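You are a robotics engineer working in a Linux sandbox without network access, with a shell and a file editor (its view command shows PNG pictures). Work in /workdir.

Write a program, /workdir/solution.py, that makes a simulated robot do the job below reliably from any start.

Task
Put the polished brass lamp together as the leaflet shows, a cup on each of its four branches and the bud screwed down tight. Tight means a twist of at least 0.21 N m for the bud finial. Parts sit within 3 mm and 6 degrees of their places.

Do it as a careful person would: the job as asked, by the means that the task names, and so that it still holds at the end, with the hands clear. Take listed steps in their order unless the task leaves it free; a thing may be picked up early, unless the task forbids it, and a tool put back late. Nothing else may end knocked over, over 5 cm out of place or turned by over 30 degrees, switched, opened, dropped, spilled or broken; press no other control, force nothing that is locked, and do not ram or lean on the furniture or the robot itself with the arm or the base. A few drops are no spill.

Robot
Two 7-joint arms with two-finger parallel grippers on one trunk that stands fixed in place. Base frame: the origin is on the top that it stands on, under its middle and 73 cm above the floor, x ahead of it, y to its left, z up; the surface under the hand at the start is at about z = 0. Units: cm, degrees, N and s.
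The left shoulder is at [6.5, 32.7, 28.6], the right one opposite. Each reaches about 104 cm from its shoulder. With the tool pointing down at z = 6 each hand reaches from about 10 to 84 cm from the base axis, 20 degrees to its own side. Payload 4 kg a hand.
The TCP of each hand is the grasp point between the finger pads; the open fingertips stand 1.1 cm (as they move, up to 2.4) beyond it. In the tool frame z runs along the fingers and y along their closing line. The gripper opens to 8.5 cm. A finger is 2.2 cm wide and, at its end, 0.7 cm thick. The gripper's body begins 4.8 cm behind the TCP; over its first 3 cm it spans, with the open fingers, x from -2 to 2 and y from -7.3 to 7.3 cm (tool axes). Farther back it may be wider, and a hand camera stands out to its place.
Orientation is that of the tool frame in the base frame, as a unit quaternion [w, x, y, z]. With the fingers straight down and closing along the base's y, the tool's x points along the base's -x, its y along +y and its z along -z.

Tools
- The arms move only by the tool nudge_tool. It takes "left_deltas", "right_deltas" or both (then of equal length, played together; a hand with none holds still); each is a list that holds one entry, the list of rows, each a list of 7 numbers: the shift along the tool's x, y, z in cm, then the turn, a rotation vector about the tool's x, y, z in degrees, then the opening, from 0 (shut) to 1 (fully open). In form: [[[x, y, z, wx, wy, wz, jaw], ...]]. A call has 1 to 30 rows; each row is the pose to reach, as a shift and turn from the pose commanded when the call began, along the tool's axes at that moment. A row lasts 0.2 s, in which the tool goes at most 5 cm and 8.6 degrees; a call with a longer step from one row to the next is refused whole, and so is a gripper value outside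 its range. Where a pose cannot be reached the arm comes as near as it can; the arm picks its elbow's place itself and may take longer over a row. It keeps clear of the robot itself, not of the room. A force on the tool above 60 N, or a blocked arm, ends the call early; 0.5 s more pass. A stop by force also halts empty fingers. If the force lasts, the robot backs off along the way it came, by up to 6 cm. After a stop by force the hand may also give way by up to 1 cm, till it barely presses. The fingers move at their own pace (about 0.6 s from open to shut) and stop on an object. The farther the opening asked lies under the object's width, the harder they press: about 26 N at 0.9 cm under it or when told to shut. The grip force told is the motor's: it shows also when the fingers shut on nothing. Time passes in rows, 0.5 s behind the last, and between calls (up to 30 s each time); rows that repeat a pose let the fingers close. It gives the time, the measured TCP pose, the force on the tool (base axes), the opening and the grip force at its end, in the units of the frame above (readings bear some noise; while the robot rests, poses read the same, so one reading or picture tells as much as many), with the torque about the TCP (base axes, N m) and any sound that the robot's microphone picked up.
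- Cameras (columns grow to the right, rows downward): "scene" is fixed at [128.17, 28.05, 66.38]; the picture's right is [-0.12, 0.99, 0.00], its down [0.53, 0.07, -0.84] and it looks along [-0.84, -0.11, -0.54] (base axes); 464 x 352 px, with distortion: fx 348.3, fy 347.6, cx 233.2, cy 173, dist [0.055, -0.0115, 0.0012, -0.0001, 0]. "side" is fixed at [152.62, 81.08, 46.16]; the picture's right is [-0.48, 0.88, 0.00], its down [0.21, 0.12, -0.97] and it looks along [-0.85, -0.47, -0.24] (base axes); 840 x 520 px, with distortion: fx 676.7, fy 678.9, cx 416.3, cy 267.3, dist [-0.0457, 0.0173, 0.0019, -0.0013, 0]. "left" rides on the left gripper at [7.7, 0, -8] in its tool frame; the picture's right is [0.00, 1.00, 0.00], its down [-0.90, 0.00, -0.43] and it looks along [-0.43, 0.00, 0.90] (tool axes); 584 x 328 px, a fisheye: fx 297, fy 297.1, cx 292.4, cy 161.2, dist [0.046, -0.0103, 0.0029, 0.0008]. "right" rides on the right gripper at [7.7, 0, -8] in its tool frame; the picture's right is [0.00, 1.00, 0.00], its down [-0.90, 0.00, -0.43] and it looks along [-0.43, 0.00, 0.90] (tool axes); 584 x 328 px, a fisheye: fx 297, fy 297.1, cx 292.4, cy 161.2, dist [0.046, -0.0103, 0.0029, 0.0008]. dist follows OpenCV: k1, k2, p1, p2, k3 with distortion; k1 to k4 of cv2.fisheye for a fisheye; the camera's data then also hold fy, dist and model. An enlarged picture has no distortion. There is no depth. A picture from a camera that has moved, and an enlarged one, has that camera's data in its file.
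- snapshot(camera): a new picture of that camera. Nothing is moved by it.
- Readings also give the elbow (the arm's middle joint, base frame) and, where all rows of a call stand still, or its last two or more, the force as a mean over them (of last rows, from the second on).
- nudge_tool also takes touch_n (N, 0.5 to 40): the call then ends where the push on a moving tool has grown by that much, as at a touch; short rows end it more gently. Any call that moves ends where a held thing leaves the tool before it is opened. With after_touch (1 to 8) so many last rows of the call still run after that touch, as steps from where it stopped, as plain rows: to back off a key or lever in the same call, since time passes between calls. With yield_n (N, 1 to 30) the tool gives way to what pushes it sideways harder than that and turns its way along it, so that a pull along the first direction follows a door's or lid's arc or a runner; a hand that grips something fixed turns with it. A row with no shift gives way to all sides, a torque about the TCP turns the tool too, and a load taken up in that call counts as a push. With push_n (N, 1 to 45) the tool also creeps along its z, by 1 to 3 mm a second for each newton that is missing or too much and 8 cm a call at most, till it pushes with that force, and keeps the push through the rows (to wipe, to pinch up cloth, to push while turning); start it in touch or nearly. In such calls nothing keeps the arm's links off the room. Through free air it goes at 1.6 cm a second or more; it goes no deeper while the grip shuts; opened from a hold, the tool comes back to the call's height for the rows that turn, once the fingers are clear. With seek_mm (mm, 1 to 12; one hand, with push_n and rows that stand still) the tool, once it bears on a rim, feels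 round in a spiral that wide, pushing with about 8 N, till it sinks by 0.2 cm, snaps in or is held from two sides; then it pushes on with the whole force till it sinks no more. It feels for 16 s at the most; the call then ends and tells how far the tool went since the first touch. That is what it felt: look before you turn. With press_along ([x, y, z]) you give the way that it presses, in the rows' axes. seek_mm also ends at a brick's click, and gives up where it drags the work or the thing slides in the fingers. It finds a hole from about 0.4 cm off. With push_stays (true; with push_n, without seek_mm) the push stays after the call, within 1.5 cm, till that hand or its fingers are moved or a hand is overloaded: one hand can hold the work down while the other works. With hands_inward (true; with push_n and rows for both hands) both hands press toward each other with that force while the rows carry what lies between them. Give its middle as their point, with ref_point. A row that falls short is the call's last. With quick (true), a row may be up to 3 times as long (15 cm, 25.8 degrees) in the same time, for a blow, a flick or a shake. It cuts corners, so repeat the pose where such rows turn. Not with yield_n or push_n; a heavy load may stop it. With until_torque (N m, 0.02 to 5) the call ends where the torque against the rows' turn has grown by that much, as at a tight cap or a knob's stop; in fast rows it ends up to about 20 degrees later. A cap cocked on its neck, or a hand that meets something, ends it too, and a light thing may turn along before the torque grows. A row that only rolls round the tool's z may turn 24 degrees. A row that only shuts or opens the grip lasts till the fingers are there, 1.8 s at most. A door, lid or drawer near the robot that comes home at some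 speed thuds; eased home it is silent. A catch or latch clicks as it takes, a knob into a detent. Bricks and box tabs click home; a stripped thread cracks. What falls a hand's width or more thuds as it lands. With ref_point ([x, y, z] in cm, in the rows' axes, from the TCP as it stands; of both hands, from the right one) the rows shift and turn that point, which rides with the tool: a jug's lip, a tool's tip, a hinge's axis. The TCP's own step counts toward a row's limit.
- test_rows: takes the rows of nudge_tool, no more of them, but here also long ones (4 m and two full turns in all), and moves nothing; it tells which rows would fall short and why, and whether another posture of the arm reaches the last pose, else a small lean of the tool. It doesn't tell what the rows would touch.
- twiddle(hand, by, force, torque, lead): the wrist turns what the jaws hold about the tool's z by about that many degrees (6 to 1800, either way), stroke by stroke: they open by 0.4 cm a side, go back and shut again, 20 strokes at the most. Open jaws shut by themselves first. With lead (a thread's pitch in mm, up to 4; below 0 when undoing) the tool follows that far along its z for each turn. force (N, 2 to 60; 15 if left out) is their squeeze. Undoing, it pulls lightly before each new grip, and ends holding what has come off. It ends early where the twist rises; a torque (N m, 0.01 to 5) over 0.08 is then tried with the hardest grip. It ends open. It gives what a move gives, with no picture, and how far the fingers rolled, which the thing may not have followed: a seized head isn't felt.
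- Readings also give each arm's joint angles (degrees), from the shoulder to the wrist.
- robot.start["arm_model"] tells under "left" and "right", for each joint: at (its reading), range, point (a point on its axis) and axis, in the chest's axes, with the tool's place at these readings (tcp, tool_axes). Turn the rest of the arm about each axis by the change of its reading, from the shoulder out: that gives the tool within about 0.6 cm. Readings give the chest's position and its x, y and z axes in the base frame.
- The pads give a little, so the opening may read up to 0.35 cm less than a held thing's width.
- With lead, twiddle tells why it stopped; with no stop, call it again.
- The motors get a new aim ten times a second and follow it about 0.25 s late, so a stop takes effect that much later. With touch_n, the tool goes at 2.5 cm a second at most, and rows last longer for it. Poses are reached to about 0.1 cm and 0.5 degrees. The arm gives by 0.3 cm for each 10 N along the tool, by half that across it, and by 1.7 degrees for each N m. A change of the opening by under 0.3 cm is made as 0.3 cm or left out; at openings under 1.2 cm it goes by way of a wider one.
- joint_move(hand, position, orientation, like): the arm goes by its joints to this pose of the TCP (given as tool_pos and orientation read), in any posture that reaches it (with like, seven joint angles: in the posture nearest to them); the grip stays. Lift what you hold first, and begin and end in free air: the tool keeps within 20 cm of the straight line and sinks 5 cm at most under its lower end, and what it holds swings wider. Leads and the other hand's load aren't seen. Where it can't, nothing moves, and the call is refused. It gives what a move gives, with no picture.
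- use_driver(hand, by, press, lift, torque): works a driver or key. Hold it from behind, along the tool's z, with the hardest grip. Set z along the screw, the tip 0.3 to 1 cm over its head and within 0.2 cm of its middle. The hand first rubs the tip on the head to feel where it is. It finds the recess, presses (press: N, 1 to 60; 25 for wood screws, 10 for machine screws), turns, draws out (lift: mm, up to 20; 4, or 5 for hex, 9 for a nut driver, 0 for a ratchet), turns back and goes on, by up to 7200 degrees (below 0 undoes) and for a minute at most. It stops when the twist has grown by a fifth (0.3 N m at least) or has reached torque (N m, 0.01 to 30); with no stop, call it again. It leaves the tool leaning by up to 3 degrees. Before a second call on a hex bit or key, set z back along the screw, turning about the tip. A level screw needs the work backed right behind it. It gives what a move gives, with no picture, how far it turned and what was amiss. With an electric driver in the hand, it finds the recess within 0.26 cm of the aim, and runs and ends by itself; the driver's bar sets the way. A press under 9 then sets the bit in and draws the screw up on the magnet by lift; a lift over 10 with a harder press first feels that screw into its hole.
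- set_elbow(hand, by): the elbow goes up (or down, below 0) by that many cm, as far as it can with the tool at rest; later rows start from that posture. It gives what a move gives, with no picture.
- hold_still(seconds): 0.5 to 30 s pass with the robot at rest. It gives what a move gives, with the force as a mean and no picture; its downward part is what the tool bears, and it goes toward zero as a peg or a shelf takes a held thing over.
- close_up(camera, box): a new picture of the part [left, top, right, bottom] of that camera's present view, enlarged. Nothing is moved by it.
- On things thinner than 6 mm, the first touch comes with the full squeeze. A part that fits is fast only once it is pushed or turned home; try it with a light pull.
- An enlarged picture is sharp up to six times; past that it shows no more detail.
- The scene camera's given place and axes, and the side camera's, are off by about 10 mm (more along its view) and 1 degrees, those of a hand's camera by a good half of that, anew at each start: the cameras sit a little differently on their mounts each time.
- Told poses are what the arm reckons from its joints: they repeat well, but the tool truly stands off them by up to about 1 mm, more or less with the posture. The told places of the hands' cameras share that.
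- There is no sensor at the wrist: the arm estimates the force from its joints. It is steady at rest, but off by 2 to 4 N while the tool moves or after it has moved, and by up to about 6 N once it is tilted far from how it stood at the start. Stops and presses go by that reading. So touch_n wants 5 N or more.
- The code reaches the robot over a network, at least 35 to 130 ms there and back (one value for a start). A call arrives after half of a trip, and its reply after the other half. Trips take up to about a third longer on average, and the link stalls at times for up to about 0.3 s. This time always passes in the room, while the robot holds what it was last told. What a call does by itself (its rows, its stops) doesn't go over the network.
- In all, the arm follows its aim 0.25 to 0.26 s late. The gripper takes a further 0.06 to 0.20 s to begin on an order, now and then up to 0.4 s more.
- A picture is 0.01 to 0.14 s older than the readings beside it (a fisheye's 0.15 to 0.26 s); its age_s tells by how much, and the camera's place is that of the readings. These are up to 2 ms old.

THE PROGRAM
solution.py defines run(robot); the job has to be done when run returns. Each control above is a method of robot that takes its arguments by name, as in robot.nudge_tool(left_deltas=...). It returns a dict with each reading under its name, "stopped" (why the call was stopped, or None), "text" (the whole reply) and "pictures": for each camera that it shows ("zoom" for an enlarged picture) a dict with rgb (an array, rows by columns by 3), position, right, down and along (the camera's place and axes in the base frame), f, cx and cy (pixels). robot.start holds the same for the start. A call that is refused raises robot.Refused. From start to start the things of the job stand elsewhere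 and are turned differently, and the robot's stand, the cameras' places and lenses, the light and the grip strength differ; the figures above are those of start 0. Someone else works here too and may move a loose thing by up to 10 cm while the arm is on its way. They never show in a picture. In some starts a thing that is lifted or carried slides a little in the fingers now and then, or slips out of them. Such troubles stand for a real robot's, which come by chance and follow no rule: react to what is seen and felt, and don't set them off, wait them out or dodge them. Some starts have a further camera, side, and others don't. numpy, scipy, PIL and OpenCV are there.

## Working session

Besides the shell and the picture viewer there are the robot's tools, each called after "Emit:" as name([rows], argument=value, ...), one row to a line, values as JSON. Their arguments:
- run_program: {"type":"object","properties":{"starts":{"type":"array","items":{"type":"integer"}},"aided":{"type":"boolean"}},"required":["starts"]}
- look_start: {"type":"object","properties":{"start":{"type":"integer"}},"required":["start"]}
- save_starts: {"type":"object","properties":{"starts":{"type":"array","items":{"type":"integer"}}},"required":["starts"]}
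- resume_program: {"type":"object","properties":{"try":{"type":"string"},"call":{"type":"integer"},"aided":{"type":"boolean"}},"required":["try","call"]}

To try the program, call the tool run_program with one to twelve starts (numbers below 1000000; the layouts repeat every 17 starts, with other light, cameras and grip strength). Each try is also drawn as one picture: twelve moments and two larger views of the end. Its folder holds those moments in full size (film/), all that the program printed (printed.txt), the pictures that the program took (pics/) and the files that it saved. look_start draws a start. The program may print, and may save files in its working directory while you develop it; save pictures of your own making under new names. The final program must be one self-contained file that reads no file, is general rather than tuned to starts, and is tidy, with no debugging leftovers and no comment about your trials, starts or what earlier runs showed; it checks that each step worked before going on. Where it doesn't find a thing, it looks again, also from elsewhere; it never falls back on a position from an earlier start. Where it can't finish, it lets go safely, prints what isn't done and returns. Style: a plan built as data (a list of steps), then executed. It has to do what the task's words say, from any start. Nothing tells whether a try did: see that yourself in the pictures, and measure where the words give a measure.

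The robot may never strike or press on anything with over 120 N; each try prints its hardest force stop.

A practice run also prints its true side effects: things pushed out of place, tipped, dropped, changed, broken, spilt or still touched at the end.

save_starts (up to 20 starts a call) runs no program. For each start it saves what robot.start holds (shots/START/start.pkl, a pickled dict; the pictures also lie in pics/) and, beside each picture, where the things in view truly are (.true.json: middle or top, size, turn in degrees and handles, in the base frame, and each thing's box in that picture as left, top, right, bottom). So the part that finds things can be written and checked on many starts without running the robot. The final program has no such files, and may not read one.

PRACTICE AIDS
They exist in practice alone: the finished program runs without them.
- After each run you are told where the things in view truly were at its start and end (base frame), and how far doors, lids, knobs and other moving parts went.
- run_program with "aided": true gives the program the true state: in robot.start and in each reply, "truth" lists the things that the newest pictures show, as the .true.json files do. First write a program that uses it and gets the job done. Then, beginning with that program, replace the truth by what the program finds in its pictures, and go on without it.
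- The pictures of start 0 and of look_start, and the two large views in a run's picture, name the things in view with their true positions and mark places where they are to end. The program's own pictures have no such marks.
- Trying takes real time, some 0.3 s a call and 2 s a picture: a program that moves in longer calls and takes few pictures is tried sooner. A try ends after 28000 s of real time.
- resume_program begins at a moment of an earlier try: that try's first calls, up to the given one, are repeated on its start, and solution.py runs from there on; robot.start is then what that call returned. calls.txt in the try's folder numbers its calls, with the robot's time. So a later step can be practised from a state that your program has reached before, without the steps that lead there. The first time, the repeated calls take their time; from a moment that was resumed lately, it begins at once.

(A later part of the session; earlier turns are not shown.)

```bash
cd /workdir; cat src/a_base.py src/b_shapes.py src/c_parts.py
```

```text
"""Put the branched brass lamp together, in the order of its leaflet.

The parts are found by fitting their shapes to the pictures of the hand cameras. Each is gripped in a way that
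also suits its seat (if need be after standing it up or passing it to the other hand), measured in the fingers,
lowered by touch, and looked at again before the next step begins. Units: cm, degrees, N.
"""
from copy import copy
from dataclasses import dataclass, field, replace
from functools import cache, lru_cache
from itertools import islice, product

import cv2
import numpy as np
from scipy.optimize import least_squares, linear_sum_assignment
from scipy.sparse.csgraph import dijkstra
from scipy.spatial.distance import cdist
from scipy.spatial.transform import Rotation

X, Y, Z = np.eye(3)


class Trouble(Exception):
    """A step did not work out; the message says how."""


# ---------------------------------------------------------------------------------------------------- poses

def unit(v):
    v = np.asarray(v, float)
    return v / np.maximum(np.linalg.norm(v, axis=-1, keepdims=True), 1e-9)


def frame(axes=np.eye(3), origin=(0, 0, 0)):
    pose = np.eye(4)
    pose[:3, :3], pose[:3, 3] = axes, origin
    return pose


def shift(v):
    return frame(origin=v)


def turn(vector):
    """The pose that turns by a rotation vector."""
    return frame(cv2.Rodrigues(np.radians(np.asarray(vector, float)))[0])


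def twist(x):
    """The pose of a shift and a rotation vector."""
    return shift(x[:3]) @ turn(x[3:6])


def untwist(pose):
    return np.r_[pose[:3, 3], Rotation.from_matrix(pose[:3, :3]).as_rotvec(degrees=True)]


def inverse(pose):
    return frame(pose[:3, :3].T, -pose[:3, :3].T @ pose[:3, 3])


def apply(pose, points):
    return np.asarray(points, float) @ pose[:3, :3].T + pose[:3, 3]


def angle(a, b):
    return np.degrees(np.arccos(np.clip(np.sum(unit(a) * unit(b), axis=-1), -1, 1)))


def apart(a, b):
    """The distance and the angle between two poses."""
    x = untwist(inverse(a) @ b)
    return np.linalg.norm(x[:3]), np.linalg.norm(x[3:])


def close(a, b, distance, degrees):
    return bool(np.all(np.less_equal(apart(a, b), (distance, degrees))))


def tipped(pose, axis, about=(0, 0, 0)):
    """The pose turned the shortest way, about a point of its own, till its z runs along the axis."""
    pivot = apply(pose, about)
    vector = unit(np.cross(pose[:3, 2], axis)) * angle(pose[:3, 2], axis)
    return shift(pivot) @ turn(vector) @ shift(-pivot) @ pose


def between(a, b, step, degrees):
    """Poses on the straight way from a (left out) to b."""
    x = untwist(inverse(a) @ b)
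    count = int(max(np.linalg.norm(x[:3]) / step, np.linalg.norm(x[3:]) / degrees)) + 1
    return [a @ twist(x * k / count) for k in range(1, count + 1)]


# --------------------------------------------------------------------------------------------------- shapes

class Outline:
    """A counter-clockwise polygon with a table of the signed distances to it."""

    def __init__(self, corners):
        self.corners = np.array(corners, float)
        self.sides = np.roll(self.corners, -1, axis=0) - self.corners
        self.normals = unit(self.sides[:, ::-1] * (1, -1))
        size = np.ptp(self.corners, axis=0)
        self.cell = np.clip(size.max() / 400, 0.02, 0.1)
        self.low = self.corners.min(0) - 3
        filled = np.zeros(((size[::-1] + 6) / self.cell).astype(int), np.uint8)
        cv2.fillPoly(filled, [np.int32((self.corners - self.low) / self.cell * 16)], 1, shift=4)
        self.table = (cv2.distanceTransform(1 - filled, cv2.DIST_L2, 5)
                      - cv2.distanceTransform(filled, cv2.DIST_L2, 5) + 0.5) * self.cell

    def distance(self, a, b):
        a, b = (a - self.low[0]) / self.cell + 0.5, (b - self.low[1]) / self.cell + 0.5
        i, j = np.clip(a, 0, self.table.shape[1] - 1), np.clip(b, 0, self.table.shape[0] - 1)
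        return self.table[j.astype(int), i.astype(int)] + np.maximum(abs(a - i), abs(b - j)) * self.cell

    def walk(self, step):
        """Evenly spaced points of the rim, and the side that each lies on."""
        counts = np.ceil(np.linalg.norm(self.sides, axis=1) / step).astype(int)
        side = np.repeat(np.arange(len(counts)), counts)
        share = np.concatenate([(np.arange(n) + 0.5) / n for n in counts])
        return self.corners[side] + share[:, None] * self.sides[side], side


class Piece:
    """A simple solid. Its creases are rows of a point, the tangent and the normals of the two faces."""

    def place(self, pose, skin, creases, brass):
        self.pose, self.back, self.brass = pose, inverse(pose), brass
        self.skin, self.creases = apply(pose, skin), creases
        self.middle = (skin.min(0) + skin.max(0)) / 2
        self.radius = np.linalg.norm(skin - self.middle, axis=1).max() + 0.2

    def moved(self, pose):
        twin = copy(self)
        twin.place(pose @ self.pose, apply(self.back, self.skin), self.creases, self.brass)
        return twin

    def distance(self, points):
        return self.own_distance(apply(self.back, points))

    def contours(self, eye):
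        return np.zeros((0, 4, 3))

    def edges(self, eye):
        """Edges that face the eye: point, tangent, outward direction, and whether the solid ends there."""
        eye = apply(self.back, eye)
        facing = np.einsum("nkj,nj->nk", self.creases[:, 2:], eye - self.creases[:, 0]) > 0
        contours = self.contours(eye)
        rows = np.concatenate([self.creases[facing.any(1)], contours])
        rim = np.r_[~facing.all(1)[facing.any(1)], np.ones(len(contours), bool)]
        axes = self.pose[:3, :3].T
        return apply(self.pose, rows[:, 0]), rows[:, 1] @ axes, unit(rows[:, 2] + rows[:, 3]) @ axes, rim

    def hides(self, points, eye, margin):
        """Which of the points lie behind this piece as seen from the eye."""
        points, eye = apply(self.back, points), apply(self.back, eye)
        rays = unit(eye - points)
        nearest = np.sum((self.middle - points) * rays, axis=1)
        half = np.sqrt(np.maximum(self.radius ** 2 - np.sum((self.middle - points) ** 2, axis=1) + nearest ** 2, 0))
        first, last = np.maximum(nearest - half, 0.1), np.minimum(nearest + half, np.linalg.norm(eye - points, axis=1))
        hidden = last > first
        reach = first[hidden, None] + (last - first)[hidden, None] * np.linspace(0, 1, 32) ** 1.3
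        probes = points[hidden, None] + reach[..., None] * rays[hidden, None]
        hidden[hidden] = self.own_distance(probes).min(1) < margin
        return hidden


class Lathe(Piece):
    """A turned solid about z; its profile is a list of (radius, height) from the bottom outward and up."""

    def __init__(self, profile, pose=np.eye(4), step=0.22, brass=True):
        self.profile = Outline(profile)
        self.section = Outline([(r or -2, z) for r, z in profile])
        self.line, self.side = self.profile.walk(step)
        on_face = self.line[:, 0] > 0
        self.line, self.side = self.line[on_face], self.side[on_face]
        normals, creases = self.profile.normals, []
        for (r, z), before, after in zip(profile, np.roll(normals, 1, axis=0), normals):
            if r > 0 and before @ after < 0.8:
                out = self.spokes(r, step)
                creases.append(np.stack([r * out + z * Z, np.cross(Z, out), before[0] * out + before[1] * Z,
                                         after[0] * out + after[1] * Z], axis=1))
        skin = np.concatenate([r * self.spokes(r, step) + z * Z for r, z in [*self.line, *profile]])
        self.place(pose, skin, np.concatenate(creases), brass)

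    @staticmethod
    def spokes(radius, step):
        a = np.linspace(0, 2 * np.pi, max(12, int(2 * np.pi * radius / step)), endpoint=False)
        return np.c_[np.cos(a), np.sin(a), 0 * a]

    def own_distance(self, p):
        return self.section.distance(np.hypot(p[..., 0], p[..., 1]), p[..., 2])

    def contours(self, eye):
        (r, z), (nr, nz) = self.line.T, self.profile.normals[self.side].T
        with np.errstate(divide="ignore", invalid="ignore"):
            cosine = (nr * r - nz * (eye[2] - z)) / (nr * np.hypot(eye[0], eye[1]))
        keep = np.tile(np.flatnonzero((abs(cosine) < 0.98) & (nr > 0)), 2)
        a = np.arctan2(eye[1], eye[0]) + np.arccos(cosine[keep]) * np.repeat([1, -1], len(keep) // 2)
        out = np.c_[np.cos(a), np.sin(a), 0 * a]
        r, z, nr, nz = (v[keep, None] for v in (r, z, nr, nz))
        return np.stack([r * out + z * Z, nr * Z - nz * out, nr * out + nz * Z, nr * out + nz * Z], axis=1)


class Prism(Piece):
    """A counter-clockwise polygon in x and z, drawn out evenly to both sides along y."""

    def __init__(self, corners, thickness, pose=np.eye(4), step=0.22, brass=True):
        self.section, self.half = Outline(corners), thickness / 2
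        line, side = self.section.walk(step)
        rim, along, out, corner, normal = (np.insert(v, 1, 0, axis=1) for v in (
            line, unit(self.section.sides[side]), self.section.normals[side], self.section.corners,
            self.section.normals))
        creases = [np.stack([rim + s * self.half * Y, along, out, 0 * out + s * Y], axis=1) for s in (1, -1)]
        depths = np.linspace(-self.half, self.half, int(thickness / step) + 2)
        sharp = np.sum(normal * np.roll(normal, 1, axis=0), axis=1) < 0.6
        creases += [np.stack([corner + y * Y, 0 * corner + Y, normal, np.roll(normal, 1, axis=0)], axis=1)[sharp]
                    for y in depths[1:-1]]
        grid = np.array(list(product(np.arange(corner[:, 0].min(), corner[:, 0].max(), step), [0],
                                     np.arange(corner[:, 2].min(), corner[:, 2].max(), step))))
        face = grid[self.section.distance(grid[:, 0], grid[:, 2]) < 0]
        skin = [np.r_[rim, corner] + y * Y for y in depths] + [face + self.half * Y, face - self.half * Y]
        self.place(pose, np.concatenate(skin), np.concatenate(creases), brass)

    def own_distance(self, p):
        return np.maximum(self.section.distance(p[..., 0], p[..., 2]), abs(p[..., 1]) - self.half)


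def block(low, high, **options):
    (x0, y0, z0), (x1, y1, z1) = low, high
    return Prism([(x0, z0), (x1, z0), (x1, z1), (x0, z1)], y1 - y0, shift((y0 + y1) / 2 * Y), **options)


class Marks:
    """Straight edges that can be seen from one side only."""

    def __init__(self, segments, side, count=5):
        starts, ends = np.array(segments, float).transpose(1, 0, 2)[:, :, None]
        self.points = (starts + (ends - starts) * np.linspace(0.15, 0.85, count)[:, None]).reshape(-1, 3)
        self.tangents, self.middle = np.repeat(unit(ends - starts)[:, 0], count, axis=0), self.points.mean(0)
        self.side, self.brass = side, False

    def edges(self, eye):
        seen = (eye - self.points) @ self.side > 0
        return self.points[seen], self.tangents[seen], np.tile(self.side, (seen.sum(), 1)), ~seen[seen]


class Shape:
    """A rigid thing made of pieces, with marks on it such as the rims of sockets."""

    def __init__(self, name, *pieces, marks=()):
        self.name, self.pieces, self.marks = name, pieces, marks
        self.skin = np.concatenate([piece.skin for piece in pieces])
        self.corners = np.array(list(product(*zip(self.skin.min(0), self.skin.max(0)))))
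        self.middle = self.corners.mean(0)
        self.radius = np.linalg.norm(self.skin - self.middle, axis=1).max()
        self.height = self.skin[:, 2].max()

    def distance(self, points):
        return np.min([piece.distance(points) for piece in self.pieces], axis=0)

    def hides(self, points, eye, margin):
        return np.any([piece.hides(points, eye, margin) for piece in self.pieces], axis=0)

    def edges(self, eye):
        """Visible edges: point, tangent, outward direction, and whether brass ends there."""
        found = []
        for piece in [*self.pieces, *self.marks]:
            points, tangents, out, rim = piece.edges(eye)
            found.append((points, tangents, out, rim & piece.brass))
        points, tangents, out, rim = map(np.concatenate, zip(*found))
        lifted = points + 2 * max(piece.section.cell for piece in self.pieces) * out
        seen = (self.distance(lifted) > 0) & ~self.hides(lifted, eye, 0)
        return points[seen], tangents[seen], out[seen], rim[seen]


# ---------------------------------------------------------------------------------------------------- parts

BORE = 0.45
PITCH = 1.5     # of the rod's thread, in mm
PIN = np.array([7.3, 0, 2.4])       # where a cup sits, from the top of the branch's tenon


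def bored(*outside):
    return Lathe([(BORE, 0), *outside, (BORE, outside[-1][1])])


FOOT = Shape(
    "foot",
    Lathe([(0, 0), (6.78, 0), (6.77, 0.7), (6.11, 1.05), (6.08, 1.37), (4.98, 2.4), (2.4, 3.28), (1.44, 4.35),
           (1.87, 4.8), (1.9, 5.4), (0, 5.4)], step=0.35),
    Lathe([(0, 5.4), (0.395, 5.4), (0.395, 20.02), (0.3, 20.2), (0, 20.2)], step=0.3, brass=False))
STOUT = Shape("stout stem", bored((1.7, 0), (1.7, 0.4), (1.26, 0.7), (2.1, 1.45), (2.1, 2.7), (1.15, 3.4), (1.6, 3.7), (1.6, 4)))
SOCKETS = [turn(90 * k * Z) @ shift((1.9, 0, 2.2)) for k in range(4)]
MOUTH = np.array([(0.525, 0.425, 0), (-0.525, 0.425, 0), (-0.525, -0.425, 0), (0.525, -0.425, 0)])
MOUTHS = Marks([apply(socket, MOUTH[[k - 1, k]]) for socket, k in product(SOCKETS, range(4))], Z)
HUB = Shape("hub", bored((2.7, 0), (2.9, 0.3), (2.9, 2.2)), marks=[MOUTHS])
SLIM = Shape("slim stem", bored((1.2, 0), (1.2, 0.4), (0.8, 0.7), (0.8, 2), (1.15, 2.3), (0.8, 2.6), (1.3, 3.3), (1.3, 4.6),
                                (1.1, 5)))
DISH = Shape("dish", bored((1.6, 0), (3.1, 0.25), (4.3, 1.28), (3.1, 0.5), (1.1, 0.3), (1.1, 2.4)))
BUD = Shape("bud", Lathe([(0, 0), (1.1, 0), (1.1, 0.3), (1.5, 0.6), (1.5, 1.8), (0.8, 2.3), (1.15, 3.1), (0.62, 4.1),
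                          (0.13, 5.2), (0, 5.2)]))
CUP = Shape(
    "cup",
    Lathe([(0, 0), (1.2, 0), (1.2, 0.2), (0.66, 0.5), (0.66, 1.2), (2.1, 1.8), (2.2, 2.8), (2, 2.8), (1.9, 2),
           (0.38, 1.4), (0, 1.4)]),
    Lathe([(0, 1.4), (0.36, 1.4), (0.12, 2.7), (0, 2.7)], brass=False))
BRANCH = Shape(
    "branch",
    Prism([(-0.36, -1.7), (0.36, -1.7), (0.51, -1.52), (0.51, 0), (-0.51, 0), (-0.51, -1.52)], 0.8),
    Prism([(-0.46, 0), (0.47, 0), (0.54, 0.66), (1.03, 1.26), (1.92, 1.42), (2.85, 0.81), (3.77, -0.21), (5.02, -0.77),
           (6.45, -0.53), (7.42, 0.54), (7.65, 2.05), (6.94, 2.05), (6.76, 0.84), (6.11, 0.13), (5.14, 0), (4.22, 0.44),
           (3.6, 1.15), (4.38, 1.93), (4.55, 3.26), (3.23, 2.99), (2.58, 1.95), (2.11, 2.25), (0.61, 2.02), (-0.29, 1.04)],
          0.7),
    Lathe([(0, 1.9), (0.42, 1.9), (0.89, 2.19), (0.89, 2.4), (0.28, 2.4), (0.28, 3.18), (0.17, 3.4), (0, 3.4)],
          shift(PIN[0] * X)))
KIT = [STOUT, HUB, SLIM, DISH, BUD, *[BRANCH] * 4, *[CUP] * 4]
LYING = {STOUT: 90, HUB: 90, SLIM: 88, DISH: 25, BUD: 106, CUP: 62}      # the tilt of a part that has fallen over

# The pale sides of the open fingers' pads, in the tool's frame.
PADS = Marks([np.multiply(segment, (1, side, 1)) for side in (1, -1) for segment in (
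    [(1.1, 4.43, -2.65), (1.1, 4.43, 0.65)], [(1.1, 4.95, -2.65), (1.1, 4.95, 0.65)],
    [(1.1, 4.43, -2.65), (1.1, 4.95, -2.65)], [(1, 4.43, 0.92), (1, 4.95, 0.92)])], X, 8)
PAD_MIDDLES = np.array([(1.1, 4.7, -1), (1.1, -4.7, -1)])


def fingertip(width):
    """How far the fingertips stand beyond the TCP; they swing forward as they close."""
    return np.sqrt(5.715 ** 2 - (width / 2 - 0.49) ** 2) - 3.25


@lru_cache(maxsize=64)
def fingers(width):
    """Both fingers with their links, in the tool's frame."""
    y, tip = width / 2, fingertip(width)
    knuckle = (5.7 + 0.141 * width, -5.5 - 0.36 * width)
    pad = [(y, tip), (y, tip - 3.8), (y + 1.3, tip - 3.8), (y + 1.3, tip - 1.1), (y + 1.15, tip - 0.65),
           (y + 0.7, tip - 0.65), (y + 0.7, tip)]
    links = [(y + 0.1, tip - 3.8), (y + 0.1, tip - 4.9), (0.7, -8.4), (knuckle[0] - 1, knuckle[1] - 0.8), knuckle,
             (y + 2.75, tip - 4.4), (y + 1.3, tip - 3.5)]
    return Shape("fingers", *(Prism(corners, thickness, turn(side * Z), step=0.6, brass=False)
                              for side in (90, -90) for corners, thickness in ((pad, 2.2), (links, 3.2))))
```

```bash
cd /workdir; cat src/d_vision.py src/e_room.py
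```

```text
# --------------------------------------------------------------------------------------------------- seeing

def ramp(x, zero, one):
    return np.clip((x - zero) / (one - zero), 0, 1)


def tints(rgb):
    """Brightness, and the logarithms of green over red and of blue over green."""
    logs = np.log(cv2.GaussianBlur(rgb.astype(np.float32), (0, 0), 0.8) + 6)
    return np.exp(logs[..., 0]) - 6, logs[..., 1] - logs[..., 0], logs[..., 2] - logs[..., 1]


def brassy(rgb):
    """How much each pixel looks like brass: poor in blue, or a glint, or mirroring the red board."""
    red, green, blue = tints(rgb)
    glint = ramp(red, 238, 250) * ramp(green, -0.1, -0.05)
    mirror = ramp(green, -0.65, -0.85) * ramp(blue, -0.2, -0.35)
    return np.maximum(ramp(blue, -0.48, -0.66), np.maximum(glint, mirror))


def stitched(pictures, f=540, size=(1020, 780)):
    """One wide picture out of enlarged ones that were taken from the same place."""
    rgb, centre = np.zeros((*size[::-1], 3), np.uint8), np.array(size) / 2
    for p in pictures:
        scale = f / p["f"]
        warp = np.c_[np.eye(2) * scale, centre - 0.5 - (np.array([p["cx"], p["cy"]]) - 0.5) * scale]
        cv2.warpAffine(p["rgb"], warp, size, rgb, cv2.INTER_CUBIC, cv2.BORDER_TRANSPARENT)
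    return dict(pictures[0], rgb=rgb, f=f, cx=centre[0], cy=centre[1])


def told_camera(picture):
    axes = np.column_stack([picture[k] for k in ("right", "down", "along")])
    return frame(Rotation.from_matrix(axes).as_matrix(), picture["position"])


class View:
    """An undistorted picture of a hand's camera, whose pose is the told one times the correction of its mount."""

    def __init__(self, picture, hand):
        self.told, self.hand, self.width = told_camera(picture), hand, round(hand.width, 1)
        self.rgb, self.f = picture["rgb"], picture["f"]
        self.centre = np.array([picture["cx"], picture["cy"]]) - 0.5
        self.size = np.array(self.rgb.shape[1::-1])
        logs = np.log(self.rgb.astype(np.float32) + 16)
        layers = [(logs.mean(2) - 2.7) * 88, (logs[..., 1] - logs[..., 0] + 2) * 88,
                  (logs[..., 2] - logs[..., 1] + 2.3) * 88, brassy(self.rgb) * 255]
        self.levels = [cv2.GaussianBlur(np.clip(np.dstack(layers), 0, 255).astype(np.uint8), (0, 0), 0.8)]
        for _ in range(3):
            self.levels.append(cv2.pyrDown(self.levels[-1]))

    @property
    def pose(self):
        return self.told @ self.hand.mount

    @property
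    def tool(self):
        return self.told @ inverse(self.hand.camera)

    @property
    def fingers(self):
        """The fingers' shape, and their pose in the camera's frame."""
        return fingers(self.width), inverse(self.hand.camera @ self.hand.mount)

    def project(self, points):
        """Pixels of points that are given in the camera's frame."""
        return points[..., :2] / np.maximum(points[..., 2:], 1e-3) * self.f + self.centre

    def pixels(self, points):
        return self.project(apply(inverse(self.pose), points))

    def holds(self, pixels, border=0):
        return np.all((pixels >= border) & (pixels <= self.size - 1 - border), axis=-1)

    def sample(self, pixels, level=0):
        return cv2.remap(self.levels[level], (pixels / 2 ** level).astype(np.float32), None, cv2.INTER_LINEAR,
                         borderMode=cv2.BORDER_REPLICATE).astype(np.float32)


class Probe:
    """Short lines across a shape's expected edges in one view, and the picture's edges along them."""

    def __init__(self, view, shape, relative, reach, screens=()):
        eye = inverse(relative)[:3, 3]
        points, tangents, out, rim = shape.edges(eye)
        at = view.project(apply(relative, points))
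        keep = view.holds(at, 4)
        for other, pose in screens:
            there = inverse(pose) @ relative
            keep[keep] = ~other.hides(apply(there, points[keep] + 0.1 * out[keep]), apply(there, eye), 0.05)
        keep &= abs(np.sum(tangents * unit(eye - points), axis=1)) < 0.95
        self.view, self.points, self.count = view, points[keep], int(keep.sum())
        if not self.count:
            return
        at, rim = at[keep], rim[keep, None]
        along = unit(view.project(apply(relative, self.points + 0.02 * tangents[keep])) - at)
        self.across = along[:, ::-1] * (1, -1)
        outward = view.project(apply(relative, self.points + 0.02 * out[keep])) - at
        self.across *= np.where(np.sum(outward * self.across, axis=1) < 0, -1, 1)[:, None]
        self.at, self.pixel = at, np.median(apply(relative, self.points)[:, 2]) / view.f
        level = int(np.clip(np.log2(max(reach / 12, 0.022) / self.pixel + 1e-9) + 0.3, 0, 3))
        self.grain = self.pixel * 2 ** level
        half = int(reach / self.grain) + 4
        steps = np.arange(-half, half + 1.0)
        lines = at[:, None] + steps[:, None] * self.across[:, None] * 2 ** level
        left, middle, right = (view.sample(lines + s * along[:, None] * 2 ** level, level) for s in (-1.5, 0, 1.5))
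        colour = (left + middle + right) / 3
        slope = np.linalg.norm(colour[:, 2:, :3] - colour[:, :-2, :3], axis=2)
        askew = np.linalg.norm(left[:, 1:-1, :3] - right[:, 1:-1, :3], axis=2)
        before, here, after = slope[:, 1:-3], slope[:, 2:-2], slope[:, 3:-1]
        peak = (here > before) & (here >= after)
        bend = np.where(peak, before - 2 * here + after, -1)
        self.offsets = (steps[3:-3] + 0.5 * peak * (before - after) / bend) * self.grain
        strength = np.maximum(here - askew[:, 2:-2], 0) ** 2
        inside, outside = colour[:, 1:-5, 3] / 255, colour[:, 5:-1, 3] / 255
        fitting = np.where(rim, np.clip(0.6 + 0.6 * (inside - outside), 0.05, 1), 0.7)
        self.weights = peak * strength / (strength + 8 ** 2) * fitting

    def moved(self, relative):
        """How far each edge point goes along its line when the shape takes this pose."""
        return np.sum((self.view.project(apply(relative, self.points)) - self.at) * self.across, axis=1) * self.pixel

    def match(self, moved, spread):
        """For each line the likely place of its edge, and how well the picture bears it out."""
        likely = self.weights * np.exp(-0.5 * ((self.offsets - moved[:, None]) / max(spread, 0.8 * self.grain)) ** 2)
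        sharp = likely ** 2
        return np.sum(sharp * self.offsets, axis=1) / (sharp.sum(1) + 1e-12), likely.max(1)


def adjust(sights, leeway, reaches):
    """Fit unknowns x, about 0 within the leeway, so that the edges of shapes meet those in pictures.

    sights(x) lists (view, shape, its pose in the camera's frame, things that may hide it). Gives x and the
    mean support of the edges, from 0 to 1.
    """
    leeway = np.asarray(leeway, float)
    x, support = np.zeros(len(leeway)), 0.0
    for reach in reaches:
        probes = [Probe(view, shape, relative, reach, screens) for view, shape, relative, screens in sights(x)]
        used = [k for k, probe in enumerate(probes) if probe.count]
        if sum(probe.count for probe in probes) < 12:
            return x, 0.0
        varied = [sights(x + 1e-3 * e) for e in np.eye(len(x))]
        slopes = [np.column_stack([probes[k].moved(v[k][2]) / 1e-3 for v in varied]) for k in used]
        step = np.zeros(len(x))
        for spread in reach * np.array([0.6, 0.45, 0.33, 0.25, 0.2, 0.2]):
            normal, pull, supports = np.diag(leeway ** -2), -x * leeway ** -2, []
            for k, slope in zip(used, slopes):
                place, trust = probes[k].match(slope @ step, spread)
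                weight = trust / (trust + 0.25) / (3 * max(spread, probes[k].grain)) ** 2
                normal, pull = normal + (slope.T * weight) @ slope, pull + slope.T @ (weight * place)
                supports.append(trust)
            step = np.linalg.solve(normal, pull)
        x, support = x + step, np.concatenate(supports).mean()
    return x, support


COARSE, NEAR, FINE = (0.6, 0.45, 0.3, 0.2, 0.12), (0.3, 0.2, 0.12), (0.15, 0.1)
LOOSE, ASKEW = (1, 1, 1, 20, 20, 20), (0.2, 0.2, 0.2, 0.4, 0.4, 0.4)     # the leeway of a part; of a view
SEEN = 0.25     # the support from which a thing counts as being where it was fitted


def fit(views, shape, pose, leeway=LOOSE, reaches=COARSE, screens=(), axes=np.eye(3)):
    """The pose near this one at which the shape suits the views best, and the support for it.

    The leeway is that of shifts along the axes and of turns about them, through the shape's middle.
    """
    pivot = frame(axes, apply(pose, shape.middle))
    rest, backs = inverse(pivot) @ pose, [inverse(view.pose) for view in views]
    hiding = [[view.fingers, *((thing.shape, back @ thing.pose) for thing in screens)]
              for view, back in zip(views, backs)]

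    def sights(x):
        place = pivot @ twist(x) @ rest
        return [(view, shape, back @ place, hide) for view, back, hide in zip(views, backs, hiding)]

    x, support = adjust(sights, leeway, reaches)
    return pivot @ twist(x) @ rest, support


def best(fits):
    """Of pairs of a pose and its support, the one that is borne out best."""
    return max(fits, key=lambda entry: entry[1])


def by_sockets(views, pose, screens):
    """The hub's pose turned so that its sockets meet those that the views show."""
    turned, support = best(fit(views, MOUTHS, pose @ turn(yaw * Z), (0.05, 0.05, 0.05, 0.1, 0.1, 4), NEAR, screens,
                               pose[:3, :3]) for yaw in range(-45, 45, 9))
    return turned if support > SEEN else pose


# ----------------------------------------------------------------------------------------------------- room

LOW, HIGH = 8, 29       # floors for the hands: above the loose parts, and above all that is on the table
GRAZE, BERTH = 0.12, 0.25      # how near the fingers may come to the table or a board, and to other things


def dull(kind, *sizes, **options):
    return kind(*sizes, **{"step": 1.0, "brass": False, **options})


POST = Shape(
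    "post",
    dull(Lathe, [(0, 0), (5, 0), (5, 5), (3.7, 5), (3.7, 10), (0, 10)]),
    dull(block, (-11.9, -3.5, 9.7), (7.3, 3.5, 12)),
    dull(Lathe, [(0, 0), (1.6, 0), (1.6, 90), (0, 90)], shift((-0.5, 0, 11)) @ turn(-14 * Y), step=2))
ARM_BASE = Shape(
    "arm base",
    dull(Lathe, [(0, 0), (4.8, 0), (4.8, 16), (6.8, 22), (6.8, 34), (0, 36)]),
    dull(block, (-7.5, -2.8, 0), (0, 2.8, 13)))
PARTS_BOARD = Shape("parts board", dull(block, (-13, -14, 0), (13, 14, 0.8)))
BRANCH_BOARD = Shape("branch board", dull(block, (-8.5, -13, 0), (8.5, 13, 0.8)),
                     dull(block, (-5.6, -11.5, 0.8), (-1.9, 11.5, 2.6), step=0.6))
LEAFLET = Shape("leaflet", dull(Prism, [(0, 0), (19.3, 0), (15.25, 26.4)], 42))


@dataclass(eq=False)
class Thing:
    """A shape in the room, the berth that the robot gives it, and the parts that have been put on it."""
    shape: Shape
    pose: np.ndarray
    berth: float = BERTH
    riders: list = field(default_factory=list)
    sure: bool = True       # seen well enough to plan a grip on it

    def move(self, pose):
        for rider in self.riders:
            rider.move(pose @ inverse(self.pose) @ rider.pose)
        self.pose = pose

    @property
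    def middle(self):
        return apply(self.pose, self.shape.middle)

    def distance(self, points):
        return self.shape.distance(apply(inverse(self.pose), points))

    @property
    def bounds(self):
        corners = apply(self.pose, self.shape.corners)
        return corners.min(0), corners.max(0)


def merged(base, others):
    """A thing with others on it, as one shape that has its frame and its middle."""
    shape = Shape(base.shape.name, *(piece.moved(inverse(base.pose) @ thing.pose)
                                     for thing in (base, *others) for piece in thing.shape.pieces))
    shape.middle = base.shape.middle
    return shape


@dataclass
class Balls:
    """An obstacle made of spheres, as rows of x, y, z and radius."""
    rows: np.ndarray
    berth: float

    def distance(self, points):
        return np.min(cdist(points, self.rows[:, :3]) - self.rows[:, 3], axis=1)

    @property
    def bounds(self):
        return (self.rows[:, :3] - self.rows[:, 3:]).min(0), (self.rows[:, :3] + self.rows[:, 3:]).max(0)


class Scene:
    """What is known to stand on the table. Until it has been looked over, the hands stay above a high floor."""

    def __init__(self):
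        self.stand = [Thing(POST, np.eye(4), 0.5), *(Thing(ARM_BASE, shift((6, y, 0)), 0.5) for y in (33, -33))]
        self.fixtures, self.lamp, self.loose = [], [], []
        self.floor, self.table = HIGH, None

    def ground(self, points):
        """The height of the table, or of the board, at each point."""
        level = np.atleast_2d(points) * (1, 1, 0) + 0.4 * Z
        return 0.8 * np.any([0 * level[:, 0], *(thing.distance(level) < 0 for thing in self.fixtures
                                               if thing.shape is not LEAFLET)], axis=0)

    def rested(self, shape, pose):
        """The pose set straight, if the part all but stands upright, and down on what is under it."""
        if shape is not BRANCH and angle(pose[:3, 2], Z) < 6:
            pose = tipped(pose, Z, shape.middle)
        skin = apply(pose, shape.skin)
        gap = np.percentile(skin[:, 2] - self.ground(skin), 0.2)
        return shift(-gap * Z) @ pose if abs(gap) < 0.4 else pose

    def things(self, *without):
        return [thing for thing in self.stand + self.fixtures + self.lamp + self.loose if thing not in without]


def placed(poses, spheres):
    """Spheres that ride on each of many poses."""
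    centres = spheres[:, :3] @ np.swapaxes(poses[..., :3, :3], -1, -2) + poses[..., None, :3, 3]
    return np.concatenate([centres, np.broadcast_to(spheres[:, 3:], (*centres.shape[:-1], 1))], axis=-1)


def gaps(spheres, obstacles, floor, enough=2.0):
    """For the floor and for each obstacle's berth, what is left of its distance to each set of spheres."""
    flat, count = spheres.reshape(-1, 4), spheres.shape[-2]
    table = np.full((1 + len(obstacles), len(flat) // count), float(enough))
    table[0] = np.minimum((flat[:, 2] - flat[:, 3]).reshape(-1, count).min(1) - floor, enough)
    reach = flat[:, 3] + enough
    lows, highs = (flat[:, :3].T - reach).copy(), (flat[:, :3].T + reach).copy()
    for row, obstacle in zip(table[1:], obstacles):
        low, high = obstacle.bounds + obstacle.berth * np.array([[-1], [1]])
        near = np.flatnonzero((lows[0] < high[0]) & (highs[0] > low[0]) & (lows[1] < high[1]) & (highs[1] > low[1])
                              & (lows[2] < high[2]) & (highs[2] > low[2]))
        if len(near):
            np.minimum.at(row, near // count, obstacle.distance(flat[near, :3]) - flat[near, 3] - obstacle.berth)
    return table.reshape(len(table), *spheres.shape[:-2])


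def clearance(spheres, obstacles, floor=-np.inf):
    return gaps(spheres, obstacles, floor).min(0)


def chain(start, end, radius, count):
    return np.c_[np.linspace(start, end, count), np.full(count, radius)]


@lru_cache(maxsize=128)
def hand_spheres(width):
    """The fingers, the gripper, its camera and the wrist, in the tool's frame."""
    y, tip = width / 2, fingertip(width)
    rim = [(0, 0), (0.7, 0), (0, 0.7), (1.15, 0.65), *product((0, 1.3), (1.4, 2.1, 2.9, 3.7))]
    knuckle = (4.5 + 0.141 * width, -5.3 - 0.36 * width)
    finger = [[(x, y + out, tip - back, 0) for x in (-1.1, -0.37, 0.37, 1.1) for out, back in rim]]
    for x in (-0.5, 0.5):
        finger += [chain((x, y + 1.5, tip - 4.8), (x, *knuckle), 1.4, 3), [(x, 1.2 + y / 2, -6.3, 1.4)]]
    finger = np.concatenate(finger)
    return np.concatenate([
        finger, finger * (1, -1, 1, 1),
        *(chain((x, -2.4, -5.9), (x, 2.4, -5.9), 1.1, 5) for x in (-1, 0, 1)),
        chain((0, 0, -10.6), (0, 0, -15), 3.9, 3), chain((0, 0, -18), (0, 0, -26), 4.7, 4), [(0, 0, -31, 5.8)],
        chain((-3.8, 0, -9), (-3.8, 0, -10.5), 1.9, 2), chain((4.5, 0, -11.5), (7.6, 0, -9.2), 2.2, 3),
        chain((5.3, -3, -14), (5.3, 3, -14), 2.3, 3)])


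@lru_cache(maxsize=16)
def part_spheres(shape):
    """A thinned-out skin, for checking where a carried part passes."""
    _, first = np.unique(np.round(shape.skin / 0.7), axis=0, return_index=True)
    return np.c_[shape.skin[first], np.zeros(len(first))]
```

```bash
cd /workdir; cat src/f_arm.py src/g_hand.py
```

```text
# ----------------------------------------------------------------------------------------------------- arms

UPPER_ARM, FOREARM, WRIST = 42.07, 31.43, 30.95
JOINT_LOW = np.array([-175, -126, -175, 2, -175, -117, -175])
JOINT_HIGH = np.array([175, 126, 175, 145, 175, 117, 175])
SWIVELS = np.array([0, 20, -20, 40, -40, 60, -60])
WORKSPACE = np.array([(-32, -82, 0), (92, 82, 100)])
HALF_TURN = np.diag([-1.0, -1, 1])


def euler(order, angles):
    matrices = Rotation.from_euler(order, angles.reshape(-1, len(order)), degrees=True).as_matrix()
    return matrices.reshape(*angles.shape[:-1], 3, 3)


def zyz(axes, sign):
    """The angles of a ball joint that turns about z, y and z; the sign is that of the middle one."""
    return np.degrees(np.stack([np.arctan2(sign * axes[..., 1, 2], sign * axes[..., 0, 2]),
                                sign * np.arccos(np.clip(axes[..., 2, 2], -1, 1)),
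                                np.arctan2(sign * axes[..., 2, 1], -sign * axes[..., 2, 0])], axis=-1))


class Arm:
    """The geometry of one arm: ball joints at the shoulder and the wrist, with the elbow between them."""

    def __init__(self, side):
        self.side, self.outward = side, 1 if side == "left" else -1
        self.shoulder = np.array([6, 33 * self.outward, 28.6])
        self.signs = np.array([-1, 1, 1, 1, 1, 1, 1] if side == "left" else [1, 1, -1, 1, -1, 1, -1])

    def sidestep(self, heading, hinge):
        """How far the joints' sideways offsets move the elbow, given the first joint's angle and the elbow's axis."""
        heading = np.radians(heading)
        return self.outward * (1.17 * (np.cos(heading) * Y - np.sin(heading) * X) - 1.28 * hinge)

    def forward(self, postures):
        """The elbow and the tool's pose at each posture."""
        q = postures * self.signs
        upper = euler("ZYZ", q[..., :3])
        fore = upper @ euler("Y", q[..., 3:4])
        elbows = self.shoulder + UPPER_ARM * upper[..., 2] + self.sidestep(q[..., :1], upper[..., 1])
        tools = np.zeros((*q.shape[:-1], 4, 4))
        tools[..., :3, :3], tools[..., 3, 3] = fore @ euler("ZYZ", q[..., 4:]) @ HALF_TURN, 1
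        tools[..., :3, 3] = elbows + FOREARM * fore[..., 2] + WRIST * tools[..., :3, 2]
        return elbows, tools

    @staticmethod
    def span(reach):
        """For each swivel the first four joint angles, and the forearm's axes, that bring the wrist so far."""
        length, ahead = np.linalg.norm(reach, axis=-1, keepdims=True), unit(reach)
        along = np.minimum((UPPER_ARM ** 2 - FOREARM ** 2 + length ** 2) / (2 * length), UPPER_ARM - 1e-4)
        up, swivel = unit(Z - ahead[..., 2:] * ahead), np.radians(SWIVELS)[:, None]
        out = np.cos(swivel) * up + np.sin(swivel) * np.cross(ahead, up)
        elbows = along * ahead + np.sqrt(UPPER_ARM ** 2 - along ** 2) * out
        hinge = np.cross(out, ahead)
        upper, fore = (np.stack([np.cross(hinge, z), hinge, z], axis=-1) for z in (unit(elbows), unit(reach - elbows)))
        shoulder = zyz(upper, np.where(upper[..., 2, 0] > 0, -1, 1))
        return np.concatenate([shoulder, angle(elbows, reach - elbows)[..., None]], axis=-1), fore

    def solve(self, tools):
        """Postures for each pose of the tool, by the elbow's swivel and the wrist's flip, and the strain of each."""
        reach = (tools[..., :3, 3] - WRIST * tools[..., :3, 2] - self.shoulder)[..., None, :]
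        first, fore = self.span(reach)
        aside = self.sidestep(first[..., :1], fore[..., 1])
        first, fore = self.span(reach - aside)
        sound = np.tile(np.linalg.norm(self.sidestep(first[..., :1], fore[..., 1]) - aside, axis=-1) < 0.3, 2)
        wrist = np.swapaxes(fore, -1, -2) @ tools[..., None, :3, :3] @ HALF_TURN
        q = np.concatenate([np.concatenate([first, zyz(wrist, flip)], axis=-1) for flip in (1, -1)], axis=-2)
        spare = np.minimum(q - JOINT_LOW, JOINT_HIGH - q).min(-1)
        strain = (np.tile(abs(SWIVELS), 2) / 40 + np.maximum(20 - spare, 0) / 8 + (q[..., 4] / 100) ** 2
                  + np.maximum(25 - abs(q[..., 5]), 0) / 10)
        return q * self.signs, np.where(sound & (spare > 3), strain, np.inf)

    def links(self, postures):
        """Spheres along the upper arm and the forearm."""
        elbows, tools = self.forward(postures)
        elbows, wrists = elbows[..., None, :], (tools[..., :3, 3] - WRIST * tools[..., :3, 2])[..., None, :]
        centres = np.concatenate([self.shoulder + (elbows - self.shoulder) * np.linspace(0.48, 1, 5)[:, None],
                                  elbows + (wrists - elbows) * np.linspace(0.2, 0.8, 4)[:, None]], axis=-2)
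        radii = np.broadcast_to(np.array([5.5, 5, 5, 5.5, 6.8, 5.5, 4.8, 4.6, 4.8])[:, None], (*centres.shape[:-1], 1))
        return np.concatenate([centres, radii], axis=-1)

    def bulk(self, postures):
        """Spheres along the links and the wrist, up to the gripper's body."""
        wrists = placed(self.forward(postures)[1], chain(-14 * Z, -31 * Z, 5.5, 4))
        return np.concatenate([self.links(postures), wrists], axis=-2)

    def link_gaps(self, postures, obstacles, floor):
        """The gaps between the links and the floor, each obstacle, and the own wrist and gripper."""
        links, bulk = self.links(postures), placed(self.forward(postures)[1], chain(-18 * Z, 0 * Z, 7, 4))
        own = np.linalg.norm(links[..., :4, None, :3] - bulk[..., None, :, :3], axis=-1).min((-1, -2)) - 14
        return np.concatenate([gaps(links, obstacles, floor + 2), [own]])


def hand_gaps(tools, spheres, obstacles, floor, enough=2.0):
    """The gaps between a hand at each pose and the floor, each obstacle, and the bounds of its workspace."""
    points = tools[..., None, :3, 3] - np.array([[0], [WRIST]]) * tools[..., None, :3, 2]
    inside = np.minimum(points - WORKSPACE[0], WORKSPACE[1] - points)[..., :2].min((-1, -2))
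    return np.concatenate([gaps(placed(tools, spheres), obstacles, floor, enough), [inside]])


class Route:
    """Ways in joint space for an arm with what it holds, through postures in free air where need be."""
    MARGIN = 2.0

    def __init__(self, arm, spheres, obstacles, floor):
        self.arm, self.spheres, self.obstacles, self.floor = arm, spheres, obstacles, floor

    def gaps(self, postures):
        return np.concatenate([hand_gaps(self.arm.forward(postures)[1], self.spheres, self.obstacles, self.floor),
                               self.arm.link_gaps(postures, self.obstacles, self.floor)])

    def open(self, start, end):
        """Whether the even swing between two postures is clear; near its ends each gap may be as tight as there."""
        extremes = placed(self.arm.forward(np.linspace(start, end, 8))[1], chain(-10 * X - WRIST * Z, 8 * X, 0, 2))
        length = np.linalg.norm(np.diff(extremes, axis=0), axis=-1).max(-1).sum()
        postures = np.linspace(start, end, int(length / 2) + 3)
        room, path = self.gaps(postures), self.arm.forward(postures)[1][:, :3, 3]
        eased = [room[:, k, None] - 0.05 + 0.15 * np.linalg.norm(path - path[k], axis=1) for k in (0, -1)]
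        return bool(np.all(room >= np.minimum(self.MARGIN, np.minimum(*eased))))

    def legs(self, start, end):
        """The swing cut into legs on which the tool keeps as near the straight line as joint_move wants it."""
        path = self.arm.forward(np.linspace(start, end, 15))[1][:, :3, 3]
        line = path[-1] - path[0]
        share = np.clip((path - path[0]) @ line / (line @ line + 1e-9), 0, 1)
        if (np.linalg.norm(path - path[0] - share[:, None] * line, axis=1).max() < 14
                and path[:, 2].min() > min(path[0, 2], path[-1, 2]) - 3):
            return [end]
        return self.legs(start, (start + end) / 2) + self.legs((start + end) / 2, end)

    def stops(self, start, end, count):
        """Clear postures to go by: above both ends, with the arm reared up, and strewn about these."""
        rng, found = np.random.default_rng(count), []
        for posture in (start, end):
            tool = self.arm.forward(posture)[1]
            options, strain = self.arm.solve(np.array([shift(up * Z) @ tool @ shift(-back * Z)
                                                       for up, back in product((0, 6, 14, 24), (0, 8))][1:]))
            distance = abs(options - posture).sum(-1) + 10 * strain
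            found += [q[d.argmin()] for q, d in zip(options, distance) if np.isfinite(d.min())]
        for base, wrist, rear in product((0, 0.5, 1), (0, 0.5, 1), (0.35, 0.7, 1)):
            found.append(start + (end - start) * np.repeat([base, wrist], (4, 3)))
            found[-1][1:4] += rear * ((-5, 0, 85) - found[-1][1:4])
        strewn = rng.choice(found, count) + rng.normal(0, (20, 12, 12, 15, 20, 20, 20), (count, 7))
        found = np.clip(np.array([*found, *strewn]), JOINT_LOW + 6, JOINT_HIGH - 6)
        return found[self.gaps(found).min(0) >= self.MARGIN]

    def find(self, start, end, refused):
        """The postures after the start, or none; ways that begin by going to a refused posture are left out."""
        for count in (0, 1, 60, 200):
            nodes = np.array([start, end, *(self.stops(start, end, count) if count else [])])
            costs = np.linalg.norm(nodes[:, None] - nodes, axis=-1) + 25
            checked = set()
            for _ in range(400):
                total, before = dijkstra(costs, indices=0, return_predecessors=True)
                if np.isinf(total[1]):
                    break
                way = [1]
                while way[0]:
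                    way.insert(0, before[way[0]])
                for a, b in zip(way, way[1:]):
                    barred = a == 0 and any(abs(self.legs(start, nodes[b])[0] - q).max() < 5 for q in refused)
                    if barred or (a, b) not in checked and not self.open(nodes[a], nodes[b]):
                        costs[a, b] = costs[b, a] = np.inf
                        break
                    checked.add((a, b))
                else:
                    return [leg for a, b in zip(way, way[1:]) for leg in self.legs(nodes[a], nodes[b])]
        return []


# ---------------------------------------------------------------------------------------------------- hands

OPEN = 8.53


def facing(direction, top):
    """Axes whose z runs along the direction and whose x leans toward top."""
    z = unit(direction)
    y = unit(np.cross(z, top))
    return frame(np.column_stack([np.cross(y, z), y, z]))


def bearing(azimuth, slant):
    """The unit vector that leans from straight up by the slant."""
    return (turn(azimuth * Z) @ turn(slant * Y))[:3, 2]


class Hand:
    """One arm with its gripper and camera."""

    def __init__(self, robot, side, scene):
        self.robot, self.side, self.scene, self.arm, self.other = robot, side, scene, Arm(side), None
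        self.read(robot.start)
        self.lens = robot.start["pictures"][side]
        self.camera, self.mount = inverse(self.pose) @ told_camera(self.lens), np.eye(4)
        self.aim, self.opening, self.settled = self.pose, OPEN, True
        self.held, self.hold, self.grip = None, None, None      # the thing in the fingers, its pose in them, and how
        self.home = self.arm.solve(shift((24, 54 * self.arm.outward, 46)) @ facing(-Z, X))
        self.home = self.home[0][self.home[1].argmin()]

    def read(self, reply):
        w, *xyz = reply[f"{self.side}_orientation"]
        self.pose = frame(Rotation.from_quat([*xyz, w]).as_matrix(), reply[f"{self.side}_tool_pos"])
        self.posture = np.array(reply[f"{self.side}_joint angles"], float)
        self.width, self.force = reply[f"{self.side}_grip_width"], np.array(reply[f"{self.side}_wrist_force"], float)

    def note(self, reply, aim):
        """Take in the reply to a move. Where the tool did not get to its aim, it goes on from where it is."""
        self.read(reply)
        self.aim = self.pose if reply["stopped"] or not close(aim, self.pose, 0.25, 1) else aim
        self.settled = False
        if self.held:
            self.held.pose = self.pose @ self.hold
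            if self.width < self.grip.width / 2 or "left the tool" in (reply["stopped"] or ""):
                raise self.lose()
        return reply

    def lose(self):
        """Open the fingers and reckon that the part has fallen. Gives the trouble to raise."""
        part, self.held = self.held, None
        part.pose, part.sure = shift((self.scene.ground(part.middle)[0] - part.bounds[0][2]) * Z) @ part.pose, False
        self.set_fingers(self.grip.opening)
        return Trouble(f"the {part.shape.name} has left the fingers")

    # Moving

    def glide(self, poses, **options):
        """Lead the tool through the poses, a row each. Tells whether it got through."""
        for k in range(0, len(poses), 30):
            back, rows = inverse(self.aim), poses[k:k + 30]
            deltas = [[*untwist(back @ pose).tolist(), float(np.clip(self.opening / OPEN, 0, 1))] for pose in rows]
            reply = self.note(self.robot.nudge_tool(**{f"{self.side}_deltas": [deltas]}, **options), rows[-1])
            if reply["stopped"] or not close(self.pose, rows[-1], 1, 4):
                return False
        return True

    def slide(self, goal, step=2.5, **options):
        return self.glide(between(self.aim, goal, step, 3 * step), **options)

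    def settle(self, goal):
        """Bring the held part to a pose, working off what the joints' friction leaves of a short move."""
        self.slide(goal @ inverse(self.hold))
        for _ in range(2):
            miss = (goal - self.held.pose)[:3, 3] * (1, 1, 0)
            if np.linalg.norm(miss) > 0.04:
                self.slide(shift(miss) @ self.aim)

    def rise(self, height):
        """Go straight up to this height, if nothing known is in the way."""
        poses = between(self.aim, shift(max(height - self.aim[2, 3], 0) * Z) @ self.aim, 2.5, 5)
        room = clearance(placed(np.array([self.aim, *poses]), self.spheres()), self.obstacles())
        if room.min() >= min(room[0], 0) - 0.05:
            self.glide(poses)

    def set_fingers(self, opening):
        self.opening = opening
        self.glide([self.aim] * 2)

    def twiddle(self, degrees, torque):
        """Screw on what is between the fingers. Gives how far they rolled, and whether the torque was reached."""
        reply = self.robot.twiddle(hand=self.side, by=degrees, force=20, torque=torque, lead=PITCH)
        self.read(reply)
        self.aim, self.settled = self.pose, False
        return reply["fingers rolled"], "twist" in (reply["stopped"] or "")

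    def prepare(self, opening):
        """Set the empty fingers, after going home if there is no room for that here."""
        if opening > self.opening and clearance(placed(self.pose, hand_spheres(opening)), self.obstacles(), GRAZE) < 0.3:
            self.park()
        if opening != self.opening:
            self.set_fingers(opening)

    def spheres(self):
        """The hand with what it holds, in the tool's frame."""
        own = hand_spheres(round(self.width, 1))
        return np.concatenate([own, placed(self.hold, part_spheres(self.held.shape))]) if self.held else own

    def body(self, berth=3.0):
        """The whole arm, as an obstacle to the other one."""
        return Balls(np.concatenate([placed(self.pose, self.spheres()), self.arm.links(self.posture)]), berth)

    def obstacles(self):
        return [*self.scene.things(self.held, self.other.held), self.other.body()]

    def postures(self, tools, obstacles):
        """For each pose of the tool the best clear posture, and its cost (infinite where there is none)."""
        options, strain = self.arm.solve(tools)
        strain[hand_gaps(tools, self.spheres(), obstacles, self.scene.floor).min(0) < Route.MARGIN] = np.inf
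        fair = np.isfinite(strain)
        clear = self.arm.link_gaps(options[fair], obstacles, self.scene.floor).min(0) >= Route.MARGIN
        strain[fair] += np.where(clear, 0, np.inf)
        costs = strain + abs(options - self.posture).max(-1) / 150
        return options[np.arange(len(tools)), costs.argmin(1)], costs.min(1)

    def travel(self, posture):
        """Swing the arm to a posture, clear of all that is known. Tells whether there was a way."""
        refused = []
        while len(refused) < 5:
            stops = Route(self.arm, self.spheres(), self.obstacles(), self.scene.floor).find(self.posture, posture, refused)
            for stop in stops:
                tool = self.arm.forward(stop)[1]
                x, y, z, w = Rotation.from_matrix(tool[:3, :3]).as_quat().tolist()
                try:
                    reply = self.robot.joint_move(hand=self.side, position=tool[:3, 3].tolist(),
                                                  orientation=[w, x, y, z], like=stop.tolist())
                except self.robot.Refused:
                    refused.append(stop)
                    break
                if self.note(reply, tool)["stopped"]:
                    raise Trouble(f"the {self.side} arm was stopped on its way: {reply['stopped']}")
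            else:
                return bool(stops)
        return False

    def reach(self, stances, end):
        """Go to the named end of the first stance, of a few, to which there is a way. Gives that stance, or none."""
        return next((stance for stance in islice(stances, 4) if self.travel(getattr(stance, end))), None)

    def visit(self, tools, extra=0, avoid=()):
        """Go to the most convenient of these poses, each at an extra cost. Tells whether there was a way."""
        if not len(tools):
            return False
        postures, costs = self.postures(np.array(tools), [*self.obstacles(), *avoid])
        costs += extra
        for _ in range(4):
            best = costs.argmin()
            if np.isinf(costs[best]):
                break
            if self.travel(postures[best]):
                return True
            costs[abs(postures - postures[best]).max(1) < 30] = np.inf
        return False

    def parked(self):
        """The arm at its home, as an obstacle to the other one."""
        tool = self.arm.forward(self.home)[1]
        return Balls(np.concatenate([placed(tool, hand_spheres(OPEN)), self.arm.links(self.home)]), 3.0)

    def park(self):
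        """Get out of the other arm's way."""
        if abs(self.posture - self.home).max() > 12 and not self.travel(self.home):
            raise Trouble(f"the {self.side} arm has no way home")

    # Looking

    @property
    def eye(self):
        return (self.pose @ self.camera)[:3, 3]

    def looking(self, target, direction, distance, top, pan=0):
        """The tool's pose at which the camera, off from the target in this direction, looks at it (or so far aside)."""
        eye = shift(target + distance * unit(direction)) @ facing(-unit(direction), top) @ turn(90 * Z) @ turn(pan * Y)
        return eye @ inverse(self.camera @ self.mount)

    def zoom(self, box):
        if not self.settled:
            self.read(self.robot.hold_still(seconds=0.5))
            self.settled = True
        return self.robot.close_up(camera=self.side, box=[int(v) for v in box])["pictures"]["zoom"]

    def look(self, target, size):
        """An enlarged view of so many cm around a point."""
        ray, lens = apply(inverse(self.pose @ self.camera @ self.mount), target), self.lens
        off = np.radians(angle(ray, Z))
        middle = (lens["cx"], lens["cy"]) + unit(ray[:2]) * lens["f"] * off * np.polyval(
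            [*lens["dist"][::-1], 1], off ** 2)
        half, frame_size = max(lens["f"] * size / 2 / np.linalg.norm(ray), 30), np.array(lens["rgb"].shape[1::-1])
        middle = np.clip(middle, 0, frame_size)
        return View(self.zoom([*np.maximum(middle - half, 0), *np.minimum(middle + half, frame_size)]), self)

    def panorama(self):
        height, width = self.lens["rgb"].shape[:2]
        columns = (0.09 * width, 0.52 * width), (0.48 * width, 0.91 * width)
        rows = (0, 0.6 * height), (0.4 * height, height)
        return View(stitched([self.zoom((left, top, right, bottom))
                              for top, bottom in rows[::-1] for left, right in columns]), self)
```

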